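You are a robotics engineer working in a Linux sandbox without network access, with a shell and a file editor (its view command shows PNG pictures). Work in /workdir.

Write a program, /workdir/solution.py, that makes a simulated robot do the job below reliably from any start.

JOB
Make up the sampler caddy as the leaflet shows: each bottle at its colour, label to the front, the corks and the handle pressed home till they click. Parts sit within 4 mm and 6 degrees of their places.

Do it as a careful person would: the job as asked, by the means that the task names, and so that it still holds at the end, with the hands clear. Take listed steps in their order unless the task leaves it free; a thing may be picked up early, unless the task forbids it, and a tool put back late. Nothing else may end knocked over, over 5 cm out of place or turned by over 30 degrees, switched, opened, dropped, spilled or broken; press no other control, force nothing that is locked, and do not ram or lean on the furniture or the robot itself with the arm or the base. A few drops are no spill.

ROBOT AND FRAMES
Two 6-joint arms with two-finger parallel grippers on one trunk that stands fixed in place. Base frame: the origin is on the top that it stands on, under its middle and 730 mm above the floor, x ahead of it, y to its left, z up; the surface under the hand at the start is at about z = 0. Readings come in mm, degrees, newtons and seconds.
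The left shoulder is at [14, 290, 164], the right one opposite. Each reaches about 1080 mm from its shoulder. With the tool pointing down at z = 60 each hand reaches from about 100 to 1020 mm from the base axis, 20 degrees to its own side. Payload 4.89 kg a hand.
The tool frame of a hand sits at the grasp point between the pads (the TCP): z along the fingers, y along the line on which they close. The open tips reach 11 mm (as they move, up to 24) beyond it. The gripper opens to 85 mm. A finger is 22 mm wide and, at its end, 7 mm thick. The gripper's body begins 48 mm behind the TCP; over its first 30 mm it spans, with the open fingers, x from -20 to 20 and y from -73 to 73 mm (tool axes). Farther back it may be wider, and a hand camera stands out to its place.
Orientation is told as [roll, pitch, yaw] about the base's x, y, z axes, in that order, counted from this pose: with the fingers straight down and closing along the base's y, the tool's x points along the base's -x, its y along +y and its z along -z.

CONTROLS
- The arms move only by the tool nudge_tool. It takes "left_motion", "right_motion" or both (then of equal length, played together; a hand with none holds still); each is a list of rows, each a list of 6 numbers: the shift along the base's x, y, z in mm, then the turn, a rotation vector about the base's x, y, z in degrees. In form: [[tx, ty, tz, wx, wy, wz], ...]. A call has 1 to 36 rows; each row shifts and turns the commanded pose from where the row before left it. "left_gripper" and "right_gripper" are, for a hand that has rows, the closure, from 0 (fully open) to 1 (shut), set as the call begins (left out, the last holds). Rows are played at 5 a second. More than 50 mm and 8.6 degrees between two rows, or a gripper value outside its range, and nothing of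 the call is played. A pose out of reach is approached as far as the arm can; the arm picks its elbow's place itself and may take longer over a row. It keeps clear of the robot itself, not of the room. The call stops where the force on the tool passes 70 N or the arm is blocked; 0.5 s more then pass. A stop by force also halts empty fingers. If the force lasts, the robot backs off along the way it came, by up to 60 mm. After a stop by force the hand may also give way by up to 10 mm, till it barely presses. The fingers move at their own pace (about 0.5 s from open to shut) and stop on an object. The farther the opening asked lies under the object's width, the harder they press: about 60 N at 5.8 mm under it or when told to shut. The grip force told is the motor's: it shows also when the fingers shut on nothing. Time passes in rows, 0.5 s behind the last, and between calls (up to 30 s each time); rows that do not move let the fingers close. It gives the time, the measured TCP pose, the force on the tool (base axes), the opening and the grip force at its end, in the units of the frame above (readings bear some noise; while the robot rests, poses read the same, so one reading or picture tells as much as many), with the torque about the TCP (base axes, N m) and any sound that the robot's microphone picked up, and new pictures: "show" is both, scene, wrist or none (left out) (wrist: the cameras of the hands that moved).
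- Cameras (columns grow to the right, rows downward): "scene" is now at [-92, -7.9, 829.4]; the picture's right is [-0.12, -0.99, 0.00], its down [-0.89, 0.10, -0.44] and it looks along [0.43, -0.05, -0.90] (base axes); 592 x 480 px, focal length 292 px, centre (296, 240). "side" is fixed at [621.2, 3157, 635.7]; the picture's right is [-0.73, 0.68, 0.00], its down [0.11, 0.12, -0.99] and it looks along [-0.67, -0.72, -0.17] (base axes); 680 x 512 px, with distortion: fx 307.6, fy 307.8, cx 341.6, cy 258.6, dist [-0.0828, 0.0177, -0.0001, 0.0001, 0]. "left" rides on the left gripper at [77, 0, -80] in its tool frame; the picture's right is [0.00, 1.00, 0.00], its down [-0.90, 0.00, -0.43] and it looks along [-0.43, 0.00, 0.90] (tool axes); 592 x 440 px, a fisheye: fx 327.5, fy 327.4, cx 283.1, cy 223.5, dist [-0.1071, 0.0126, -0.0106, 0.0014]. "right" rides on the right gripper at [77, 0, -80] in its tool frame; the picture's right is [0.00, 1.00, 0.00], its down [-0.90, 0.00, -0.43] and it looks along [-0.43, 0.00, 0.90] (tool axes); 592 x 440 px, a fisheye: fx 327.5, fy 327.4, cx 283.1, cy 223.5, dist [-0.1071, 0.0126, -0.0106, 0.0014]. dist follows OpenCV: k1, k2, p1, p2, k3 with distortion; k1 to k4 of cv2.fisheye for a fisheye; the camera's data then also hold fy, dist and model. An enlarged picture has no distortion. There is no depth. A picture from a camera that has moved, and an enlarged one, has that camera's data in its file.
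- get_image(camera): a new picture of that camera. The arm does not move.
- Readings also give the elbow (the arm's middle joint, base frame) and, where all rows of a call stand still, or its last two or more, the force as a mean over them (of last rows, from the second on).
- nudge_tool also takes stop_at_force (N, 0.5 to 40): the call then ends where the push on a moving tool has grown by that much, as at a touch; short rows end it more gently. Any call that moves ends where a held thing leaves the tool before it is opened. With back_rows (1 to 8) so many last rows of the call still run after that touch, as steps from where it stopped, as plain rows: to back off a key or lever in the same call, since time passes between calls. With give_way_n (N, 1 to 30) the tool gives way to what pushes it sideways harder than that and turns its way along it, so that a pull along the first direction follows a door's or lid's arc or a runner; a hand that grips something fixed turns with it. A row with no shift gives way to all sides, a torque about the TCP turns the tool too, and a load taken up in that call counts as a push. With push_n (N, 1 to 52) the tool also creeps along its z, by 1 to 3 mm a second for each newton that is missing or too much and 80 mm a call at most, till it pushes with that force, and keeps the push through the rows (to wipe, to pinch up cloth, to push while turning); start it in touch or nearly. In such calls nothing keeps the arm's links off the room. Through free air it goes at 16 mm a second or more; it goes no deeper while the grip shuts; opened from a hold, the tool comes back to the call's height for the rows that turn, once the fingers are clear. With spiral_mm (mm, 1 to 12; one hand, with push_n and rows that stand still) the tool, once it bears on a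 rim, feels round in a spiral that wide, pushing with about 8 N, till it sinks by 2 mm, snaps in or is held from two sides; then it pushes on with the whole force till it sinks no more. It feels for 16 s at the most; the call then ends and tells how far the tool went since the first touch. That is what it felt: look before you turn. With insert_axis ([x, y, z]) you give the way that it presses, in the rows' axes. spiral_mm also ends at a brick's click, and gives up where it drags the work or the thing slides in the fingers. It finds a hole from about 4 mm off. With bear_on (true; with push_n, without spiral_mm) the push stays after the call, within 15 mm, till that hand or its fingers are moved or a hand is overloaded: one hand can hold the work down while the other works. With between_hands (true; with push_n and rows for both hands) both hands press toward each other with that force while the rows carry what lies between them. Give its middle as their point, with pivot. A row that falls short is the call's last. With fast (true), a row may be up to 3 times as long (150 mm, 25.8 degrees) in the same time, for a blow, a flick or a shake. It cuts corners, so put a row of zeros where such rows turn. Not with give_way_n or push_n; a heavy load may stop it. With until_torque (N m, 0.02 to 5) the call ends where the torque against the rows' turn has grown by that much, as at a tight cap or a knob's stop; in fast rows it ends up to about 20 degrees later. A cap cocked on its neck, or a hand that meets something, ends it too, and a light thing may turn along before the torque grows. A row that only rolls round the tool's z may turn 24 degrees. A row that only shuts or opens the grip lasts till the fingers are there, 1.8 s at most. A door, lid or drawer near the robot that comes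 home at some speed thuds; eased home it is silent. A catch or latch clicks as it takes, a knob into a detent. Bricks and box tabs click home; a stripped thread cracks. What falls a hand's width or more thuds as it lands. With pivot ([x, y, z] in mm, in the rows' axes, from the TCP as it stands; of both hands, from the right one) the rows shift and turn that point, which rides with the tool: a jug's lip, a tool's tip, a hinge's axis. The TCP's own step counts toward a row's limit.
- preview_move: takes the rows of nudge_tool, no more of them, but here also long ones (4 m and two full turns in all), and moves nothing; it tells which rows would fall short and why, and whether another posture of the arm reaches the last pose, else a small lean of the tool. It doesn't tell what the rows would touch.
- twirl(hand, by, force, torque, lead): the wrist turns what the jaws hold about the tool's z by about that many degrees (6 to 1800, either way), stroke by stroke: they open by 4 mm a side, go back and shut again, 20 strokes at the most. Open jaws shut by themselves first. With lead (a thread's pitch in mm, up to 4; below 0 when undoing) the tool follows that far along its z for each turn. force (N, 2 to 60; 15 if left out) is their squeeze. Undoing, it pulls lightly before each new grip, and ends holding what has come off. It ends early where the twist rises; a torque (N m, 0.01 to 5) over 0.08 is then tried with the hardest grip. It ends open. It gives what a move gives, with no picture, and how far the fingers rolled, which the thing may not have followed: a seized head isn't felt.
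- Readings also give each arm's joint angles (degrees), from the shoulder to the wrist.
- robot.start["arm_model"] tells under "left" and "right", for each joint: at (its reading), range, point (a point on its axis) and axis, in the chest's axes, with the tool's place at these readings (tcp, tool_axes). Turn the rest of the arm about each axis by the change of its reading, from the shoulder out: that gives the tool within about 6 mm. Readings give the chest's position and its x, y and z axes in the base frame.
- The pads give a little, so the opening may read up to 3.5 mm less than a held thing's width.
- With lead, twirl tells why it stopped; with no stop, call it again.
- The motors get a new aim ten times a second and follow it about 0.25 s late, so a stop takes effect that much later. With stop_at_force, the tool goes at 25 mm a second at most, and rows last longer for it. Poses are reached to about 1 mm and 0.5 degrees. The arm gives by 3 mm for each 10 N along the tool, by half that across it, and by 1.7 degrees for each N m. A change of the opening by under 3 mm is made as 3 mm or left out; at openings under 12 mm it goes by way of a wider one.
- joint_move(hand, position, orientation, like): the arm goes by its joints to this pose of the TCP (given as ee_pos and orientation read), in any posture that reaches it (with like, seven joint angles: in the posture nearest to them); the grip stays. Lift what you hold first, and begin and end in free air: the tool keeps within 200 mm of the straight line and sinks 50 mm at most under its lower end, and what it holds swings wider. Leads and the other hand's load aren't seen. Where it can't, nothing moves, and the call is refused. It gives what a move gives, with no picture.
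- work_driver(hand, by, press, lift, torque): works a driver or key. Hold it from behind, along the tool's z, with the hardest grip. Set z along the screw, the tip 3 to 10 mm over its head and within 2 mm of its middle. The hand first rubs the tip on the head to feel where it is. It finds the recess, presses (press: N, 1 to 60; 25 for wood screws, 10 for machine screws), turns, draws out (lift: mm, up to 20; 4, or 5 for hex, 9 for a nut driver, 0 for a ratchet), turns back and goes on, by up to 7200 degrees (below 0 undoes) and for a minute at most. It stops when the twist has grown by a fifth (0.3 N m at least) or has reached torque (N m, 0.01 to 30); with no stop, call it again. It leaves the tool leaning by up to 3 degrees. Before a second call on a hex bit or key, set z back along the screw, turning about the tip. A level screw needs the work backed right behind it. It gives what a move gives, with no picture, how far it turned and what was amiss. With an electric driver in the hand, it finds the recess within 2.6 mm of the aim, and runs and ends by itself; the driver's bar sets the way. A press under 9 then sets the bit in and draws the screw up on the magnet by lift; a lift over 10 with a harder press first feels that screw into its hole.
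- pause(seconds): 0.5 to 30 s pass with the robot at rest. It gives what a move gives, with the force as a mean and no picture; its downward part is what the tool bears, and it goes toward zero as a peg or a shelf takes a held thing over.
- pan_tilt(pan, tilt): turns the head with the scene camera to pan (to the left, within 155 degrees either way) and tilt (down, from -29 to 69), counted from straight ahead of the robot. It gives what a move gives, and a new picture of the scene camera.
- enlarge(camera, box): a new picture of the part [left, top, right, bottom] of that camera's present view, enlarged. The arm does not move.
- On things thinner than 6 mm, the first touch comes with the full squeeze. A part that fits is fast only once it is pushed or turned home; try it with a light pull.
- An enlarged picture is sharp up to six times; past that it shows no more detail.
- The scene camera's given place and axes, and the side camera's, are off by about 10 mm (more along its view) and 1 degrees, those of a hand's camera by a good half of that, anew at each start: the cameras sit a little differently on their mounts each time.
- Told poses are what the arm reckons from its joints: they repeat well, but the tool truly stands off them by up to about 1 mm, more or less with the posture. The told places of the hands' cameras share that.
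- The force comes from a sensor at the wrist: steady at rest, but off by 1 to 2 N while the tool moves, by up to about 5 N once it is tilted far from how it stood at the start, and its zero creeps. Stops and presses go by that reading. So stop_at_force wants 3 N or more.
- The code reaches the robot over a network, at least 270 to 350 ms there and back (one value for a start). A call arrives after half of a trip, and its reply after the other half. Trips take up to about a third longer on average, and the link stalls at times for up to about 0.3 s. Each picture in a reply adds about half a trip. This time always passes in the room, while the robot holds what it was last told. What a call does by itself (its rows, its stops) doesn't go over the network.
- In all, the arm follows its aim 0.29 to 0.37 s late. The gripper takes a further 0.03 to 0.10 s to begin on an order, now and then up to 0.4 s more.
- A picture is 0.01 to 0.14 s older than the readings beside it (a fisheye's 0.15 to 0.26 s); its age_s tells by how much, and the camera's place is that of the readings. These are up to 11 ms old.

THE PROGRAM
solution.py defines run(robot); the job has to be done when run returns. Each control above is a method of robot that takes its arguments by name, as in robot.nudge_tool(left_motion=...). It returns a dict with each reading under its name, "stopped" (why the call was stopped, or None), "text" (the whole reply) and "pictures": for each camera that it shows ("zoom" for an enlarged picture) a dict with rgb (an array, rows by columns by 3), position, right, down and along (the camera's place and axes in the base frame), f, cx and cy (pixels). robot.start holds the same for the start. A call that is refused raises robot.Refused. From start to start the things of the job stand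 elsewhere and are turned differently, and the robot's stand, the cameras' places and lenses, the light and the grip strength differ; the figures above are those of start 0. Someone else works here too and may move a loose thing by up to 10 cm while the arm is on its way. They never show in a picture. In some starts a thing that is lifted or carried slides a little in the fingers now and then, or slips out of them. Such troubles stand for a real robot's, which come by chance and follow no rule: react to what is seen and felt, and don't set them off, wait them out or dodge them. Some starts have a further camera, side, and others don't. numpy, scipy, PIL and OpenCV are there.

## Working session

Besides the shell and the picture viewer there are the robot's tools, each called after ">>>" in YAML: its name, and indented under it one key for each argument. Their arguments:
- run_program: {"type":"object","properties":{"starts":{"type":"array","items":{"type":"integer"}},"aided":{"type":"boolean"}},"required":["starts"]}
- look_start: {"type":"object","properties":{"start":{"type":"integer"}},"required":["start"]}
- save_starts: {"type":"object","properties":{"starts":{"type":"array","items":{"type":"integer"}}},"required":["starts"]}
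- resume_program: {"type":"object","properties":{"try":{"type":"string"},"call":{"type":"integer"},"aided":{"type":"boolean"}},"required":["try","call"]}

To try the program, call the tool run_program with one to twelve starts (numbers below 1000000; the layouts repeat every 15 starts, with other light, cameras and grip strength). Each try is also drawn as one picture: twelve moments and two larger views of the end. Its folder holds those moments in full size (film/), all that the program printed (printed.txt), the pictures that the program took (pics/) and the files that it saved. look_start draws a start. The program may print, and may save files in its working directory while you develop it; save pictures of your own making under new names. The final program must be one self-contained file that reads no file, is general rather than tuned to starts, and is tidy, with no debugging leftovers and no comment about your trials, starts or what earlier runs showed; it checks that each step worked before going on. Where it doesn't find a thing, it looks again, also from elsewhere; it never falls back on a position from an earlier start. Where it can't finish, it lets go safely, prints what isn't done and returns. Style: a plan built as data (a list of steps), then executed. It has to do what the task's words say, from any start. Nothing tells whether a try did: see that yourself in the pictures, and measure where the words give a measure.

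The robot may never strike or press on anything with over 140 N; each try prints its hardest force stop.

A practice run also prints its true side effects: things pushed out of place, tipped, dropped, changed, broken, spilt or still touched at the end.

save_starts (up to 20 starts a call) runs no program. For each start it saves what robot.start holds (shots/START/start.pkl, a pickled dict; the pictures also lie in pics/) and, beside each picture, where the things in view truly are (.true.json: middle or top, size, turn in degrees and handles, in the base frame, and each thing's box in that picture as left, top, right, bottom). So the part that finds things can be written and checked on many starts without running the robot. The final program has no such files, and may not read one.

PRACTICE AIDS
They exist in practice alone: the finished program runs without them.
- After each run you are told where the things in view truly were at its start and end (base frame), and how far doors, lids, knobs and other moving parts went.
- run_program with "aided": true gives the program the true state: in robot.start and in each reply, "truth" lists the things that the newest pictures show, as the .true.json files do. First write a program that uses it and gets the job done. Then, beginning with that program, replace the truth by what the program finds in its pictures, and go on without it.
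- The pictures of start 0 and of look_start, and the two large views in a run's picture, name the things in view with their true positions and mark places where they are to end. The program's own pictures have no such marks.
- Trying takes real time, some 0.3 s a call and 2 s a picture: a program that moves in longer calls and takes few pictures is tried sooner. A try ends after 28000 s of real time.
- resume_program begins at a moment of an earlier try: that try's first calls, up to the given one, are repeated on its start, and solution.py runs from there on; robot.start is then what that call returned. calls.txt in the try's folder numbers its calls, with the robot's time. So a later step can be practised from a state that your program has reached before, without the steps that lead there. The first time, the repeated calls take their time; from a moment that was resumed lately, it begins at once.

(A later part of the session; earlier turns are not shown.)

>>> run_program:
  starts: [70,71,72,73,74,75,76,77,78,80,81,84]
  aided: true

```text
start 70: the program ran to its end; ended at 692 s after 311 calls; force stops 0; side effects: none; picture: runs/018_start70/film.png
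truly, at the start (base frame, mm): sampler caddy middle [369.0, -74.0, 56.0], turned -166.0 degrees; caddy divider middle [306.0, -310.0, 37.0], turned -85.0 degrees; caddy divider middle [312.0, -369.0, 37.0], turned -85.0 degrees; caddy divider middle [317.0, -429.0, 37.0], turned -85.0 degrees; lemon sampler bottle middle [332.0, 170.0, 76.0], turned -95.0 degrees; melon sampler bottle middle [350.0, 311.0, 76.0], turned -103.0 degrees; pistachio sampler bottle middle [323.0, 99.0, 76.0], turned -91.0 degrees; aniseed sampler bottle middle [341.0, 240.0, 76.0], turned -99.0 degrees; neck yoke middle [395.0, -362.0, 19.0], turned -85.0 degrees; wood topped cork middle [228.0, 185.0, 23.0], turned -97.0 degrees; wood topped cork middle [246.0, 320.0, 23.0], turned -97.0 degrees; wood topped cork middle [220.0, 117.0, 23.0], turned -97.0 degrees; wood topped cork middle [237.0, 252.0, 23.0], turned -97.0 degrees; caddy handle middle [476.0, -354.0, 61.0], turned -85.0 degrees; sampler leaflet middle [616.0, -89.0, 133.0], turned -81.0 degrees; lemon print tea towel middle [545.0, 339.0, 18.0], its own corners [[635.0, 366.0, 1.0], [497.0, 446.0, 1.0], [500.0, 194.0, 1.0], [685.0, 339.0, 1.0]], 31% lying open
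truly, at the end (base frame, mm): sampler caddy middle [368.0, -76.0, 56.0], turned -167.0 degrees; caddy divider middle [414.0, -66.0, 37.0], turned 13.0 degrees; lemon sampler bottle middle [437.0, -60.0, 76.0], turned -168.0 degrees; melon sampler bottle middle [391.0, -71.0, 76.0], turned -167.0 degrees; pistachio sampler bottle middle [346.0, -82.0, 76.0], turned -167.0 degrees; aniseed sampler bottle middle [299.0, -93.0, 76.0], turned -168.0 degrees; neck yoke middle [368.0, -76.0, 115.0], turned 13.0 degrees; wood topped cork middle [391.0, -71.0, 143.0], turned -120.0 degrees; wood topped cork middle [437.0, -60.0, 143.0], turned -71.0 degrees; wood topped cork middle [299.0, -93.0, 143.0], turned -121.0 degrees; wood topped cork middle [346.0, -82.0, 143.0], turned -57.0 degrees; caddy handle middle [368.0, -76.0, 151.0], turned -167.0 degrees
The caddy is made up.

start 71: the program ran to its end; ended at 715 s after 308 calls; force stops 0; side effects: none; picture: runs/018_start71/film.png
truly, at the start (base frame, mm): sampler caddy middle [353.0, -17.0, 56.0], turned -85.0 degrees; caddy divider middle [286.0, -234.0, 37.0], turned -82.0 degrees; caddy divider middle [294.0, -293.0, 37.0], turned -82.0 degrees; caddy divider middle [302.0, -353.0, 37.0], turned -82.0 degrees; lemon sampler bottle middle [310.0, 268.0, 76.0], turned -8.0 degrees; melon sampler bottle middle [307.0, 411.0, 76.0], turned -89.0 degrees; pistachio sampler bottle middle [315.0, 196.0, 76.0], turned 0.0 degrees; aniseed sampler bottle middle [316.0, 340.0, 76.0], turned -85.0 degrees; neck yoke middle [376.0, -282.0, 19.0], turned -82.0 degrees; wood topped cork middle [220.0, 258.0, 23.0], turned -83.0 degrees; wood topped cork middle [203.0, 393.0, 23.0], turned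 -83.0 degrees; wood topped cork middle [228.0, 190.0, 23.0], turned -83.0 degrees; wood topped cork middle [212.0, 325.0, 23.0], turned -83.0 degrees; caddy handle middle [457.0, -271.0, 61.0], turned -82.0 degrees; lemon print tea towel middle [503.0, 406.0, 18.0], its own corners [[592.0, 436.0, 1.0], [452.0, 511.0, 1.0], [463.0, 259.0, 1.0], [643.0, 411.0, 1.0]], 31% lying open; sampler leaflet middle [565.0, 46.0, 133.0], turned -84.0 degrees
truly, at the end (base frame, mm): sampler caddy middle [353.0, -17.0, 56.0], turned -85.0 degrees; lemon sampler bottle middle [348.0, 53.0, 76.0], turned -85.0 degrees; melon sampler bottle middle [351.0, 7.0, 76.0], turned -85.0 degrees; pistachio sampler bottle middle [355.0, -40.0, 76.0], turned -85.0 degrees; aniseed sampler bottle middle [360.0, -87.0, 76.0], turned -85.0 degrees; neck yoke middle [353.0, -17.0, 115.0], turned -85.0 degrees; wood topped cork middle [348.0, 53.0, 143.0], turned -100.0 degrees; wood topped cork middle [360.0, -87.0, 143.0], turned -137.0 degrees; wood topped cork middle [351.0, 7.0, 143.0], turned -93.0 degrees; wood topped cork middle [355.0, -40.0, 143.0], turned -112.0 degrees; caddy handle middle [353.0, -17.0, 151.0], turned -85.0 degrees
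The caddy is made up.

start 72: the program ran to its end; ended at 301 s after 166 calls; force stops 0; side effects: none; picture: runs/018_start72/film.png
truly, at the start (base frame, mm): sampler caddy middle [345.0, -12.0, 56.0], turned -6.0 degrees; caddy divider middle [292.0, -206.0, 37.0], turned -77.0 degrees; caddy divider middle [305.0, -265.0, 37.0], turned -77.0 degrees; caddy divider middle [318.0, -323.0, 37.0], turned -77.0 degrees; lemon sampler bottle middle [303.0, 291.0, 76.0], turned -82.0 degrees; melon sampler bottle middle [288.0, 433.0, 76.0], turned -90.0 degrees; pistachio sampler bottle middle [310.0, 220.0, 76.0], turned -78.0 degrees; aniseed sampler bottle middle [295.0, 362.0, 76.0], turned -86.0 degrees; neck yoke middle [386.0, -247.0, 19.0], turned -77.0 degrees; wood topped cork middle [198.0, 282.0, 23.0], turned -84.0 degrees; wood topped cork middle [184.0, 417.0, 23.0], turned -84.0 degrees; wood topped cork middle [205.0, 215.0, 23.0], turned -84.0 degrees; wood topped cork middle [191.0, 350.0, 23.0], turned -84.0 degrees; caddy handle middle [466.0, -229.0, 61.0], turned -77.0 degrees; lemon print tea towel middle [480.0, 451.0, 18.0], its own corners [[567.0, 487.0, 1.0], [423.0, 554.0, 1.0], [448.0, 303.0, 1.0], [619.0, 464.0, 1.0]], 31% lying open; sampler leaflet middle [582.0, 60.0, 133.0], turned -80.0 degrees
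truly, at the end (base frame, mm): sampler caddy middle [345.0, -13.0, 56.0], turned -5.0 degrees; caddy divider middle [391.0, -17.0, 37.0], turned -5.0 degrees; caddy divider middle [297.0, -10.0, 37.0], turned -5.0 degrees; caddy divider middle [345.0, -13.0, 37.0], turned -5.0 degrees; lemon sampler bottle middle [274.0, -7.0, 76.0], turned -5.0 degrees; melon sampler bottle middle [288.0, 433.0, 76.0], turned -90.0 degrees; pistachio sampler bottle middle [310.0, 220.0, 76.0], turned -78.0 degrees; aniseed sampler bottle middle [295.0, 362.0, 76.0], turned -86.0 degrees; neck yoke middle [386.0, -247.0, 19.0], turned -77.0 degrees; wood topped cork middle [198.0, 282.0, 23.0], turned -84.0 degrees; wood topped cork middle [184.0, 417.0, 23.0], turned -84.0 degrees; wood topped cork middle [205.0, 215.0, 23.0], turned -84.0 degrees; wood topped cork middle [191.0, 350.0, 23.0], turned -84.0 degrees; caddy handle middle [466.0, -229.0, 61.0], turned -77.0 degrees
fit the bottle at -24 mm: row 23 steps farther than a row can; nothing moved
fit the bottle at -24 mm: row 23 steps farther than a row can; nothing moved
fit the bottle at -24 mm: row 23 steps farther than a row can; nothing moved
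fit the bottle at -24 mm: row 23 steps farther than a row can; nothing moved
fit the bottle at -24 mm: row 23 steps farther than a row can; nothing moved
fit the bottle at -24 mm: row 23 steps farther than a row can; nothing moved
fit the bottle at -24 mm: row 23 steps farther than a row can; nothing moved
fit the bottle at -24 mm: row 23 steps farther than a row can; nothing moved
fit the bottle at -24 mm: row 23 steps farther than a row can; nothing moved
fit the bottle at -24 mm: row 23 steps farther than a row can; nothing moved
Not done: fit the bottle at -24 mm; fit the bottle at 24 mm; fit the bottle at 71 mm; fit the yoke at 0 mm; fit the cork at -71 mm

start 73: the program ran to its end; ended at 309 s after 184 calls; force stops 0; side effects: none; picture: runs/018_start73/film.png
truly, at the start (base frame, mm): sampler caddy middle [341.0, -61.0, 56.0], turned -163.0 degrees; caddy divider middle [302.0, -207.0, 37.0], turned -83.0 degrees; caddy divider middle [310.0, -266.0, 37.0], turned -83.0 degrees; caddy divider middle [317.0, -326.0, 37.0], turned -83.0 degrees; lemon sampler bottle middle [318.0, 294.0, 76.0], turned -80.0 degrees; melon sampler bottle middle [298.0, 435.0, 76.0], turned -88.0 degrees; pistachio sampler bottle middle [328.0, 223.0, 76.0], turned -76.0 degrees; aniseed sampler bottle middle [308.0, 365.0, 76.0], turned -84.0 degrees; neck yoke middle [392.0, -256.0, 19.0], turned -83.0 degrees; wood topped cork middle [214.0, 281.0, 23.0], turned -82.0 degrees; wood topped cork middle [194.0, 415.0, 23.0], turned -82.0 degrees; wood topped cork middle [223.0, 213.0, 23.0], turned -82.0 degrees; wood topped cork middle [204.0, 348.0, 23.0], turned -82.0 degrees; caddy handle middle [473.0, -246.0, 61.0], turned -83.0 degrees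; lemon print tea towel middle [519.0, 449.0, 18.0], its own corners [[607.0, 480.0, 1.0], [467.0, 555.0, 1.0], [478.0, 303.0, 1.0], [658.0, 455.0, 1.0]], 31% lying open; sampler leaflet middle [602.0, 28.0, 133.0], turned -83.0 degrees
truly, at the end (base frame, mm): sampler caddy middle [343.0, -61.0, 56.0], turned -164.0 degrees; caddy divider middle [388.0, -47.0, 37.0], turned 16.0 degrees; caddy divider middle [343.0, -60.0, 37.0], turned -164.0 degrees; caddy divider middle [298.0, -74.0, 37.0], turned 16.0 degrees; lemon sampler bottle middle [411.0, -40.0, 76.0], turned -164.0 degrees; melon sampler bottle middle [298.0, 435.0, 76.0], turned -88.0 degrees; pistachio sampler bottle middle [328.0, 223.0, 76.0], turned -76.0 degrees; aniseed sampler bottle middle [308.0, 365.0, 76.0], turned -84.0 degrees; neck yoke middle [392.0, -256.0, 19.0], turned -83.0 degrees; wood topped cork middle [214.0, 281.0, 23.0], turned -82.0 degrees; wood topped cork middle [194.0, 415.0, 23.0], turned -82.0 degrees; wood topped cork middle [223.0, 213.0, 23.0], turned -82.0 degrees; wood topped cork middle [204.0, 348.0, 23.0], turned -82.0 degrees; caddy handle middle [473.0, -246.0, 61.0], turned -83.0 degrees
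fit the bottle at -24 mm: row 27 steps farther than a row can; nothing moved
fit the bottle at -24 mm: row 27 steps farther than a row can; nothing moved
fit the bottle at -24 mm: row 27 steps farther than a row can; nothing moved
fit the bottle at -24 mm: row 27 steps farther than a row can; nothing moved
fit the bottle at -24 mm: row 27 steps farther than a row can; nothing moved
fit the bottle at -24 mm: row 27 steps farther than a row can; nothing moved
fit the bottle at -24 mm: row 27 steps farther than a row can; nothing moved
fit the bottle at -24 mm: row 27 steps farther than a row can; nothing moved
fit the bottle at -24 mm: row 27 steps farther than a row can; nothing moved
fit the bottle at -24 mm: row 27 steps farther than a row can; nothing moved
Not done: fit the bottle at -24 mm; fit the bottle at 24 mm; fit the bottle at 71 mm; fit the yoke at 0 mm; fit the cork at -71 mm

start 74: the program ran to its end; ended at 721 s after 312 calls; force stops 0; side effects: none; picture: runs/018_start74/film.png
truly, at the start (base frame, mm): sampler caddy middle [334.0, -88.0, 56.0], turned -165.0 degrees; caddy divider middle [233.0, -281.0, 37.0], turned -92.0 degrees; caddy divider middle [231.0, -341.0, 37.0], turned -92.0 degrees; caddy divider middle [229.0, -401.0, 37.0], turned -92.0 degrees; lemon sampler bottle middle [337.0, 198.0, 76.0], turned -93.0 degrees; melon sampler bottle middle [350.0, 340.0, 76.0], turned -101.0 degrees; pistachio sampler bottle middle [330.0, 108.0, 76.0], turned -117.0 degrees; aniseed sampler bottle middle [343.0, 269.0, 76.0], turned -97.0 degrees; neck yoke middle [314.0, -344.0, 19.0], turned -92.0 degrees; wood topped cork middle [232.0, 209.0, 23.0], turned -95.0 degrees; wood topped cork middle [245.0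, 345.0, 23.0], turned -95.0 degrees; wood topped cork middle [226.0, 142.0, 23.0], turned -95.0 degrees; wood topped cork middle [239.0, 277.0, 23.0], turned -95.0 degrees; caddy handle middle [396.0, -347.0, 61.0], turned -92.0 degrees; lemon print tea towel middle [543.0, 328.0, 18.0], its own corners [[635.0, 346.0, 1.0], [507.0, 440.0, 1.0], [482.0, 189.0, 1.0], [682.0, 313.0, 1.0]], 31% lying open; sampler leaflet middle [579.0, -63.0, 133.0], turned -94.0 degrees
truly, at the end (base frame, mm): sampler caddy middle [335.0, -88.0, 56.0], turned -165.0 degrees; lemon sampler bottle middle [403.0, -70.0, 76.0], turned -165.0 degrees; melon sampler bottle middle [358.0, -83.0, 76.0], turned -165.0 degrees; pistachio sampler bottle middle [313.0, -94.0, 76.0], turned -165.0 degrees; aniseed sampler bottle middle [268.0, -107.0, 76.0], turned -165.0 degrees; neck yoke middle [335.0, -88.0, 115.0], turned -165.0 degrees; wood topped cork middle [403.0, -70.0, 143.0], turned -106.0 degrees; wood topped cork middle [358.0, -83.0, 143.0], turned 132.0 degrees; wood topped cork middle [268.0, -107.0, 143.0], turned -114.0 degrees; wood topped cork middle [313.0, -94.0, 143.0], turned 156.0 degrees; caddy handle middle [335.0, -88.0, 151.0], turned -165.0 degrees
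The caddy is made up.

start 75: the program ran to its end; ended at 705 s after 320 calls; force stops 0; side effects: none; picture: runs/018_start75/film.png
truly, at the start (base frame, mm): sampler caddy middle [359.0, -109.0, 56.0], turned -66.0 degrees; caddy divider middle [246.0, -324.0, 37.0], turned -93.0 degrees; caddy divider middle [243.0, -384.0, 37.0], turned -93.0 degrees; caddy divider middle [240.0, -444.0, 37.0], turned -93.0 degrees; lemon sampler bottle middle [350.0, 147.0, 76.0], turned -91.0 degrees; melon sampler bottle middle [357.0, 289.0, 76.0], turned -99.0 degrees; pistachio sampler bottle middle [346.0, 75.0, 76.0], turned -87.0 degrees; aniseed sampler bottle middle [353.0, 218.0, 76.0], turned -95.0 degrees; neck yoke middle [326.0, -388.0, 19.0], turned -93.0 degrees; wood topped cork middle [245.0, 154.0, 23.0], turned -93.0 degrees; wood topped cork middle [252.0, 289.0, 23.0], turned -93.0 degrees; wood topped cork middle [241.0, 86.0, 23.0], turned -93.0 degrees; wood topped cork middle [248.0, 222.0, 23.0], turned -93.0 degrees; caddy handle middle [408.0, -392.0, 61.0], turned -93.0 degrees; lemon print tea towel middle [573.0, 284.0, 18.0], its own corners [[666.0, 299.0, 1.0], [541.0, 397.0, 1.0], [508.0, 147.0, 1.0], [712.0, 265.0, 1.0]], 31% lying open; sampler leaflet middle [581.0, -79.0, 133.0], turned -92.0 degrees
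truly, at the end (base frame, mm): sampler caddy middle [361.0, -110.0, 56.0], turned -68.0 degrees; caddy divider middle [380.0, -153.0, 37.0], turned -68.0 degrees; lemon sampler bottle middle [334.0, -44.0, 76.0], turned -68.0 degrees; melon sampler bottle middle [353.0, -87.0, 76.0], turned -68.0 degrees; pistachio sampler bottle middle [372.0, -132.0, 76.0], turned -68.0 degrees; aniseed sampler bottle middle [388.0, -175.0, 76.0], turned -68.0 degrees; neck yoke middle [362.0, -110.0, 115.0], turned -68.0 degrees; wood topped cork middle [334.0, -44.0, 143.0], turned -122.0 degrees; wood topped cork middle [353.0, -87.0, 143.0], turned -142.0 degrees; wood topped cork middle [372.0, -132.0, 143.0], turned -105.0 degrees; wood topped cork middle [388.0, -175.0, 143.0], turned -113.0 degrees; caddy handle middle [361.0, -110.0, 151.0], turned -68.0 degrees
The caddy is made up.

start 76: the program ran to its end; ended at 709 s after 308 calls; force stops 0; side effects: none; picture: runs/018_start76/film.png
truly, at the start (base frame, mm): sampler caddy middle [375.0, -27.0, 56.0], turned -50.0 degrees; caddy divider middle [290.0, -236.0, 37.0], turned -87.0 degrees; caddy divider middle [293.0, -296.0, 37.0], turned -87.0 degrees; caddy divider middle [296.0, -356.0, 37.0], turned -87.0 degrees; lemon sampler bottle middle [344.0, 241.0, 76.0], turned -92.0 degrees; melon sampler bottle middle [366.0, 391.0, 76.0], turned -15.0 degrees; pistachio sampler bottle middle [339.0, 170.0, 76.0], turned -88.0 degrees; aniseed sampler bottle middle [349.0, 312.0, 76.0], turned -96.0 degrees; neck yoke middle [375.0, -292.0, 19.0], turned -87.0 degrees; wood topped cork middle [239.0, 249.0, 23.0], turned -94.0 degrees; wood topped cork middle [248.0, 385.0,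 23.0], turned -94.0 degrees; wood topped cork middle [235.0, 181.0, 23.0], turned -94.0 degrees; wood topped cork middle [244.0, 317.0, 23.0], turned -94.0 degrees; caddy handle middle [457.0, -288.0, 61.0], turned -87.0 degrees; lemon print tea towel middle [554.0, 402.0, 18.0], its own corners [[645.0, 426.0, 1.0], [511.0, 511.0, 1.0], [503.0, 259.0, 1.0], [694.0, 397.0, 1.0]], 31% lying open; sampler leaflet middle [616.0, -32.0, 133.0], turned -88.0 degrees
truly, at the end (base frame, mm): sampler caddy middle [375.0, -27.0, 56.0], turned -51.0 degrees; lemon sampler bottle middle [331.0, 27.0, 76.0], turned -51.0 degrees; melon sampler bottle middle [360.0, -8.0, 76.0], turned -51.0 degrees; pistachio sampler bottle middle [390.0, -45.0, 76.0], turned -51.0 degrees; aniseed sampler bottle middle [419.0, -81.0, 76.0], turned -50.0 degrees; neck yoke middle [375.0, -27.0, 115.0], turned -51.0 degrees; wood topped cork middle [360.0, -8.0, 143.0], turned -110.0 degrees; wood topped cork middle [390.0, -45.0, 143.0], turned -134.0 degrees; wood topped cork middle [331.0, 27.0, 143.0], turned -94.0 degrees; wood topped cork middle [419.0, -81.0, 143.0], turned -132.0 degrees; caddy handle middle [375.0, -27.0, 151.0], turned -51.0 degrees
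The caddy is made up.

start 77: the program ran to its end; ended at 1071 s after 467 calls; force stops 0; side effects: none; picture: runs/018_start77/film.png
truly, at the start (base frame, mm): sampler caddy middle [320.0, -89.0, 56.0], turned 58.0 degrees; caddy divider middle [236.0, -319.0, 37.0], turned -96.0 degrees; caddy divider middle [230.0, -379.0, 37.0], turned -96.0 degrees; caddy divider middle [224.0, -439.0, 37.0], turned -96.0 degrees; lemon sampler bottle middle [380.0, 190.0, 76.0], turned -83.0 degrees; melon sampler bottle middle [369.0, 332.0, 76.0], turned -91.0 degrees; pistachio sampler bottle middle [401.0, 102.0, 76.0], turned 38.0 degrees; aniseed sampler bottle middle [386.0, 251.0, 76.0], turned 92.0 degrees; neck yoke middle [313.0, -388.0, 19.0], turned -96.0 degrees; wood topped cork middle [275.0, 183.0, 23.0], turned -85.0 degrees; wood topped cork middle [264.0, 319.0, 23.0], turned -85.0 degrees; wood topped cork middle [281.0, 115.0, 23.0], turned -85.0 degrees; wood topped cork middle [270.0, 251.0, 23.0], turned -85.0 degrees; caddy handle middle [394.0, -396.0, 61.0], turned -96.0 degrees; sampler leaflet middle [582.0, -133.0, 133.0], turned -95.0 degrees; lemon print tea towel middle [581.0, 290.0, 18.0], its own corners [[674.0, 301.0, 1.0], [552.0, 404.0, 1.0], [511.0, 154.0, 1.0], [718.0, 266.0, 1.0]], 31% lying open
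truly, at the end (base frame, mm): sampler caddy middle [322.0, -92.0, 56.0], turned 55.0 degrees; lemon sampler bottle middle [282.0, -150.0, 76.0], turned 55.0 degrees; melon sampler bottle middle [308.0, -112.0, 76.0], turned 56.0 degrees; pistachio sampler bottle middle [336.0, -73.0, 76.0], turned 55.0 degrees; aniseed sampler bottle middle [363.0, -35.0, 76.0], turned 55.0 degrees; neck yoke middle [323.0, -92.0, 115.0], turned -125.0 degrees; wood topped cork middle [282.0, -150.0, 143.0], turned -125.0 degrees; wood topped cork middle [363.0, -35.0, 143.0], turned -151.0 degrees; wood topped cork middle [336.0, -73.0, 143.0], turned -106.0 degrees; wood topped cork middle [308.0, -112.0, 143.0], turned -109.0 degrees; caddy handle middle [322.0, -92.0, 151.0], turned -125.0 degrees
fit the divider at -47 mm: the left hand did not get through: stopped in row 8 (left hand): the held thing left the tool; the comm
fit the divider at 47 mm: the left hand did not get through: stopped in row 20 (left hand): the held thing left the tool; the comm
fit the divider at 47 mm: the divider has to be set down and taken afresh
The caddy is made up.

start 78: the program ran to its end; ended at 760 s after 317 calls; force stops 0; side effects: none; picture: runs/018_start78/film.png
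truly, at the start (base frame, mm): sampler caddy middle [360.0, -32.0, 56.0], turned -95.0 degrees; caddy divider middle [311.0, -291.0, 37.0], turned -76.0 degrees; caddy divider middle [326.0, -349.0, 37.0], turned -76.0 degrees; caddy divider middle [341.0, -407.0, 37.0], turned -76.0 degrees; lemon sampler bottle middle [276.0, 207.0, 76.0], turned -80.0 degrees; melon sampler bottle middle [257.0, 349.0, 76.0], turned -88.0 degrees; pistachio sampler bottle middle [285.0, 137.0, 76.0], turned -76.0 degrees; aniseed sampler bottle middle [266.0, 278.0, 76.0], turned -84.0 degrees; neck yoke middle [406.0, -328.0, 19.0], turned -76.0 degrees; wood topped cork middle [172.0, 195.0, 23.0], turned -82.0 degrees; wood topped cork middle [154.0, 330.0, 23.0], turned -82.0 degrees; wood topped cork middle [181.0, 128.0, 23.0], turned -82.0 degrees; wood topped cork middle [163.0, 262.0, 23.0], turned -82.0 degrees; caddy handle middle [486.0, -308.0, 61.0], turned -76.0 degrees; lemon print tea towel middle [445.0, 387.0, 18.0], its own corners [[529.0, 428.0, 1.0], [381.0, 486.0, 1.0], [423.0, 237.0, 1.0], [583.0, 409.0, 1.0]], 31% lying open; sampler leaflet middle [594.0, -43.0, 133.0], turned -74.0 degrees
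truly, at the end (base frame, mm): sampler caddy middle [363.0, -34.0, 56.0], turned -94.0 degrees; lemon sampler bottle middle [369.0, 37.0, 76.0], turned -94.0 degrees; melon sampler bottle middle [365.0, -9.0, 76.0], turned -94.0 degrees; pistachio sampler bottle middle [362.0, -58.0, 76.0], turned -94.0 degrees; aniseed sampler bottle middle [357.0, -104.0, 76.0], turned -95.0 degrees; neck yoke middle [363.0, -34.0, 115.0], turned -94.0 degrees; wood topped cork middle [369.0, 37.0, 143.0], turned -82.0 degrees; wood topped cork middle [357.0, -104.0, 143.0], turned -125.0 degrees; wood topped cork middle [365.0, -9.0, 143.0], turned -80.0 degrees; wood topped cork middle [362.0, -58.0, 143.0], turned -112.0 degrees; caddy handle middle [363.0, -34.0, 151.0], turned -94.0 degrees
The caddy is made up.

start 80: the program ran to its end; ended at 745 s after 315 calls; force stops 0; side effects: none; picture: runs/018_start80/film.png
truly, at the start (base frame, mm): sampler caddy middle [338.0, -62.0, 56.0], turned -22.0 degrees; caddy divider middle [213.0, -220.0, 37.0], turned -102.0 degrees; caddy divider middle [201.0, -279.0, 37.0], turned -102.0 degrees; caddy divider middle [189.0, -338.0, 37.0], turned -102.0 degrees; lemon sampler bottle middle [374.0, 243.0, 76.0], turned -32.0 degrees; melon sampler bottle middle [432.0, 375.0, 76.0], turned -115.0 degrees; pistachio sampler bottle middle [360.0, 173.0, 76.0], turned -103.0 degrees; aniseed sampler bottle middle [408.0, 308.0, 76.0], turned -111.0 degrees; neck yoke middle [282.0, -296.0, 19.0], turned -102.0 degrees; wood topped cork middle [285.0, 277.0, 23.0], turned -109.0 degrees; wood topped cork middle [331.0, 406.0, 23.0], turned -109.0 degrees; wood topped cork middle [263.0, 213.0,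 23.0], turned -109.0 degrees; wood topped cork middle [308.0, 341.0, 23.0], turned -109.0 degrees; caddy handle middle [363.0, -312.0, 61.0], turned -102.0 degrees; sampler leaflet middle [560.0, -165.0, 133.0], turned -103.0 degrees; lemon print tea towel middle [630.0, 331.0, 18.0], its own corners [[724.0, 332.0, 1.0], [615.0, 448.0, 1.0], [544.0, 205.0, 1.0], [763.0, 291.0, 1.0]], 31% lying open
truly, at the end (base frame, mm): sampler caddy middle [336.0, -63.0, 56.0], turned -22.0 degrees; lemon sampler bottle middle [271.0, -37.0, 76.0], turned -22.0 degrees; melon sampler bottle middle [314.0, -54.0, 76.0], turned -22.0 degrees; pistachio sampler bottle middle [359.0, -72.0, 76.0], turned -22.0 degrees; aniseed sampler bottle middle [402.0, -89.0, 76.0], turned -22.0 degrees; neck yoke middle [336.0, -63.0, 115.0], turned 158.0 degrees; wood topped cork middle [314.0, -54.0, 143.0], turned -158.0 degrees; wood topped cork middle [359.0, -72.0, 143.0], turned -164.0 degrees; wood topped cork middle [402.0, -89.0, 143.0], turned -138.0 degrees; wood topped cork middle [271.0, -37.0, 143.0], turned -158.0 degrees; caddy handle middle [336.0, -63.0, 151.0], turned -22.0 degrees
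The caddy is made up.

start 81: the program ran to its end; ended at 820 s after 345 calls; force stops 0; side effects: none; picture: runs/018_start81/film.png
truly, at the start (base frame, mm): sampler caddy middle [287.0, -57.0, 56.0], turned 135.0 degrees; caddy divider middle [237.0, -312.0, 37.0], turned -75.0 degrees; caddy divider middle [252.0, -370.0, 37.0], turned -75.0 degrees; caddy divider middle [267.0, -428.0, 37.0], turned -75.0 degrees; lemon sampler bottle middle [191.0, 169.0, 76.0], turned -73.0 degrees; melon sampler bottle middle [169.0, 322.0, 76.0], turned 106.0 degrees; pistachio sampler bottle middle [224.0, 110.0, 76.0], turned -73.0 degrees; aniseed sampler bottle middle [172.0, 238.0, 76.0], turned -77.0 degrees; neck yoke middle [332.0, -349.0, 19.0], turned -75.0 degrees; wood topped cork middle [89.0, 144.0, 23.0], turned -75.0 degrees; wood topped cork middle [54.0, 276.0, 23.0], turned -75.0 degrees; wood topped cork middle [106.0, 78.0, 23.0], turned -75.0 degrees; wood topped cork middle [71.0, 210.0, 23.0], turned -75.0 degrees; caddy handle middle [412.0, -329.0, 61.0], turned -75.0 degrees; sampler leaflet middle [513.0, -60.0, 133.0], turned -71.0 degrees; lemon print tea towel middle [364.0, 353.0, 18.0], its own corners [[448.0, 395.0, 1.0], [299.0, 451.0, 1.0], [344.0, 203.0, 1.0], [502.0, 377.0, 1.0]], 31% lying open
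truly, at the end (base frame, mm): sampler caddy middle [288.0, -57.0, 56.0], turned 135.0 degrees; caddy divider middle [320.0, -90.0, 37.0], turned -45.0 degrees; lemon sampler bottle middle [338.0, -106.0, 76.0], turned 134.0 degrees; melon sampler bottle middle [304.0, -74.0, 76.0], turned 135.0 degrees; pistachio sampler bottle middle [270.0, -41.0, 76.0], turned 135.0 degrees; aniseed sampler bottle middle [239.0, -8.0, 76.0], turned 135.0 degrees; neck yoke middle [288.0, -56.0, 115.0], turned -45.0 degrees; wood topped cork middle [338.0, -106.0, 143.0], turned -60.0 degrees; wood topped cork middle [239.0, -8.0, 143.0], turned -2.0 degrees; wood topped cork middle [304.0, -74.0, 143.0], turned -60.0 degrees; wood topped cork middle [270.0, -41.0, 143.0], turned -61.0 degrees; caddy handle middle [288.0, -57.0, 151.0], turned -45.0 degrees
The caddy is made up.

start 84: the program crashed; ended at 1860 s after 777 calls; force stops 0; side effects: sa handle is still touched; picture: runs/018_start84/film.png
truly, at the start (base frame, mm): sampler caddy middle [324.0, -28.0, 56.0], turned -179.0 degrees; caddy divider middle [301.0, -268.0, 37.0], turned -82.0 degrees; caddy divider middle [309.0, -328.0, 37.0], turned -82.0 degrees; caddy divider middle [318.0, -387.0, 37.0], turned -82.0 degrees; lemon sampler bottle middle [294.0, 222.0, 76.0], turned -72.0 degrees; melon sampler bottle middle [254.0, 359.0, 76.0], turned -80.0 degrees; pistachio sampler bottle middle [296.0, 159.0, 76.0], turned 157.0 degrees; aniseed sampler bottle middle [274.0, 291.0, 76.0], turned -76.0 degrees; neck yoke middle [392.0, -316.0, 19.0], turned -82.0 degrees; wood topped cork middle [193.0, 194.0, 23.0], turned -74.0 degrees; wood topped cork middle [155.0, 325.0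, 23.0], turned -74.0 degrees; wood topped cork middle [212.0, 129.0, 23.0], turned -74.0 degrees; wood topped cork middle [174.0, 260.0, 23.0], turned -74.0 degrees; caddy handle middle [473.0, -305.0, 61.0], turned -82.0 degrees; sampler leaflet middle [573.0, 6.0, 133.0], turned -76.0 degrees; lemon print tea towel middle [468.0, 382.0, 18.0], its own corners [[554.0, 420.0, 1.0], [408.0, 483.0, 1.0], [440.0, 232.0, 1.0], [607.0, 399.0, 1.0]], 31% lying open
truly, at the end (base frame, mm): sampler caddy middle [346.0, 0.0, 56.0], turned -177.0 degrees; caddy divider middle [393.0, 2.0, 37.0], turned 3.0 degrees; caddy divider middle [298.0, -2.0, 37.0], turned -177.0 degrees; caddy divider middle [346.0, -1.0, 37.0], turned 3.0 degrees; lemon sampler bottle middle [417.0, 3.0, 76.0], turned -177.0 degrees; melon sampler bottle middle [369.0, 1.0, 76.0], turned -178.0 degrees; pistachio sampler bottle middle [323.0, -1.0, 76.0], turned -177.0 degrees; aniseed sampler bottle middle [275.0, -4.0, 76.0], turned -177.0 degrees; neck yoke middle [345.0, 0.0, 115.0], turned 3.0 degrees; wood topped cork middle [417.0, 3.0, 143.0], turned -55.0 degrees; wood topped cork middle [275.0, -4.0, 143.0], turned 6.0 degrees; wood topped cork middle [369.0, 1.0, 143.0], turned -58.0 degrees; wood topped cork middle [323.0, -1.0, 143.0], turned -21.0 degrees; caddy handle middle [395.0, -17.0, 219.0], turned 2.0 degrees; sampler leaflet middle [573.0, 6.0, 133.0], turned -76.0 degrees; yoke board middle [384.0, -317.0, 14.0], turned -82.0 degrees
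 be found
fit the divider at 47 mm: the divider cannot be found
fit the divider at 47 mm: the divider has to be set down and taken afresh
fit the divider at 47 mm: the left hand did not get through: stopped in row 9 (left hand): the held thing left the tool; the comma
Traceback (most recent call last):
  File "solution.py", line 1946, in run
    try: _run2(robot)
         ~~~~~^^^^^^^
  File "solution.py", line 1939, in run
    try: _run(robot)
         ~~~~^^^^^^^
  File "solution.py", line 1881, in run
    done = len(list(itertools.takewhile(job.perform, PLAN)))
               ~~~~^^^^^^^^^^^^^^^^^^^^^^^^^^^^^^^^^^^^^^^^
  File "solution.py", line 1854, in perform
    getattr(self, step[0])(*step[1:])
    ~~~~~~~~~~~~~~~~~~~~~~^^^^^^^^^^^
  File "solution.py", line 1813, in fit
    self.put(part, self.nearest_seat(goal, part, slot))
    ~~~~~~~~^^^^^^^^^^^^^^^^^^^^^^^^^^^^^^^^^^^^^^^^^^^
  File "solution.py", line 1777, in put
    self.bring(part, seat, max(5, entry + 8 - part.world()[2, 3]) if attempt else 25, attempt > 0)
    ~~~~~~~~~~^^^^^^^^^^^^^^^^^^^^^^^^^^^^^^^^^^^^^^^^^^^^^^^^^^^^^^^^^^^^^^^^^^^^^^^^^^^^^^^^^^^^
  File "solution.py", line 1739, in bring
    self.fit_held(view, part, knocked)
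    ~~~~~~~~~~~~~^^^^^^^^^^^^^^^^^^^^^
  File "solution.py", line 1496, in fit_held
    refine([view], [part], [(part, part.pose, [2, 0.4, 2, 0.5, 2, 1])], self.known())
    ~~~~~~^^^^^^^^^^^^^^^^^^^^^^^^^^^^^^^^^^^^^^^^^^^^^^^^^^^^^^^^^^^^^^^^^^^^^^^^^^^
  File "solution.py", line 378, in refine
    away = np.concatenate([block.away_from(expected) for block, expected, _ in freedom])
                           ~~~~~~~~~~~~~~~^^^^^^^^^^
  File "solution.py", line 180, in away_from
    return untwist(inverse(pose @ self.pivot) @ self.pose @ self.pivot)
  File "solution.py", line 49, in untwist
    return np.r_[pose[:3, 3], Rotation.from_matrix(pose[:3, :3]).as_rotvec(degrees=True)]
                              ~~~~~~~~~~~~~~~~~~~~^^^^^^^^^^^^^^
  File "scipy/spatial/transform/_rotation.pyx", line 1143, in scipy.spatial.transform._rotation.Rotation.from_matrix
ValueError: Non-positive determinant (left-handed or null coordinate frame) in rotation matrix 0: [[7.79e+25 6.14e+24 3.83e+24]
 [6.14e+24 2.33e+24 6.01e+23]
 [3.83e+24 6.01e+23 2.37e+23]].
```

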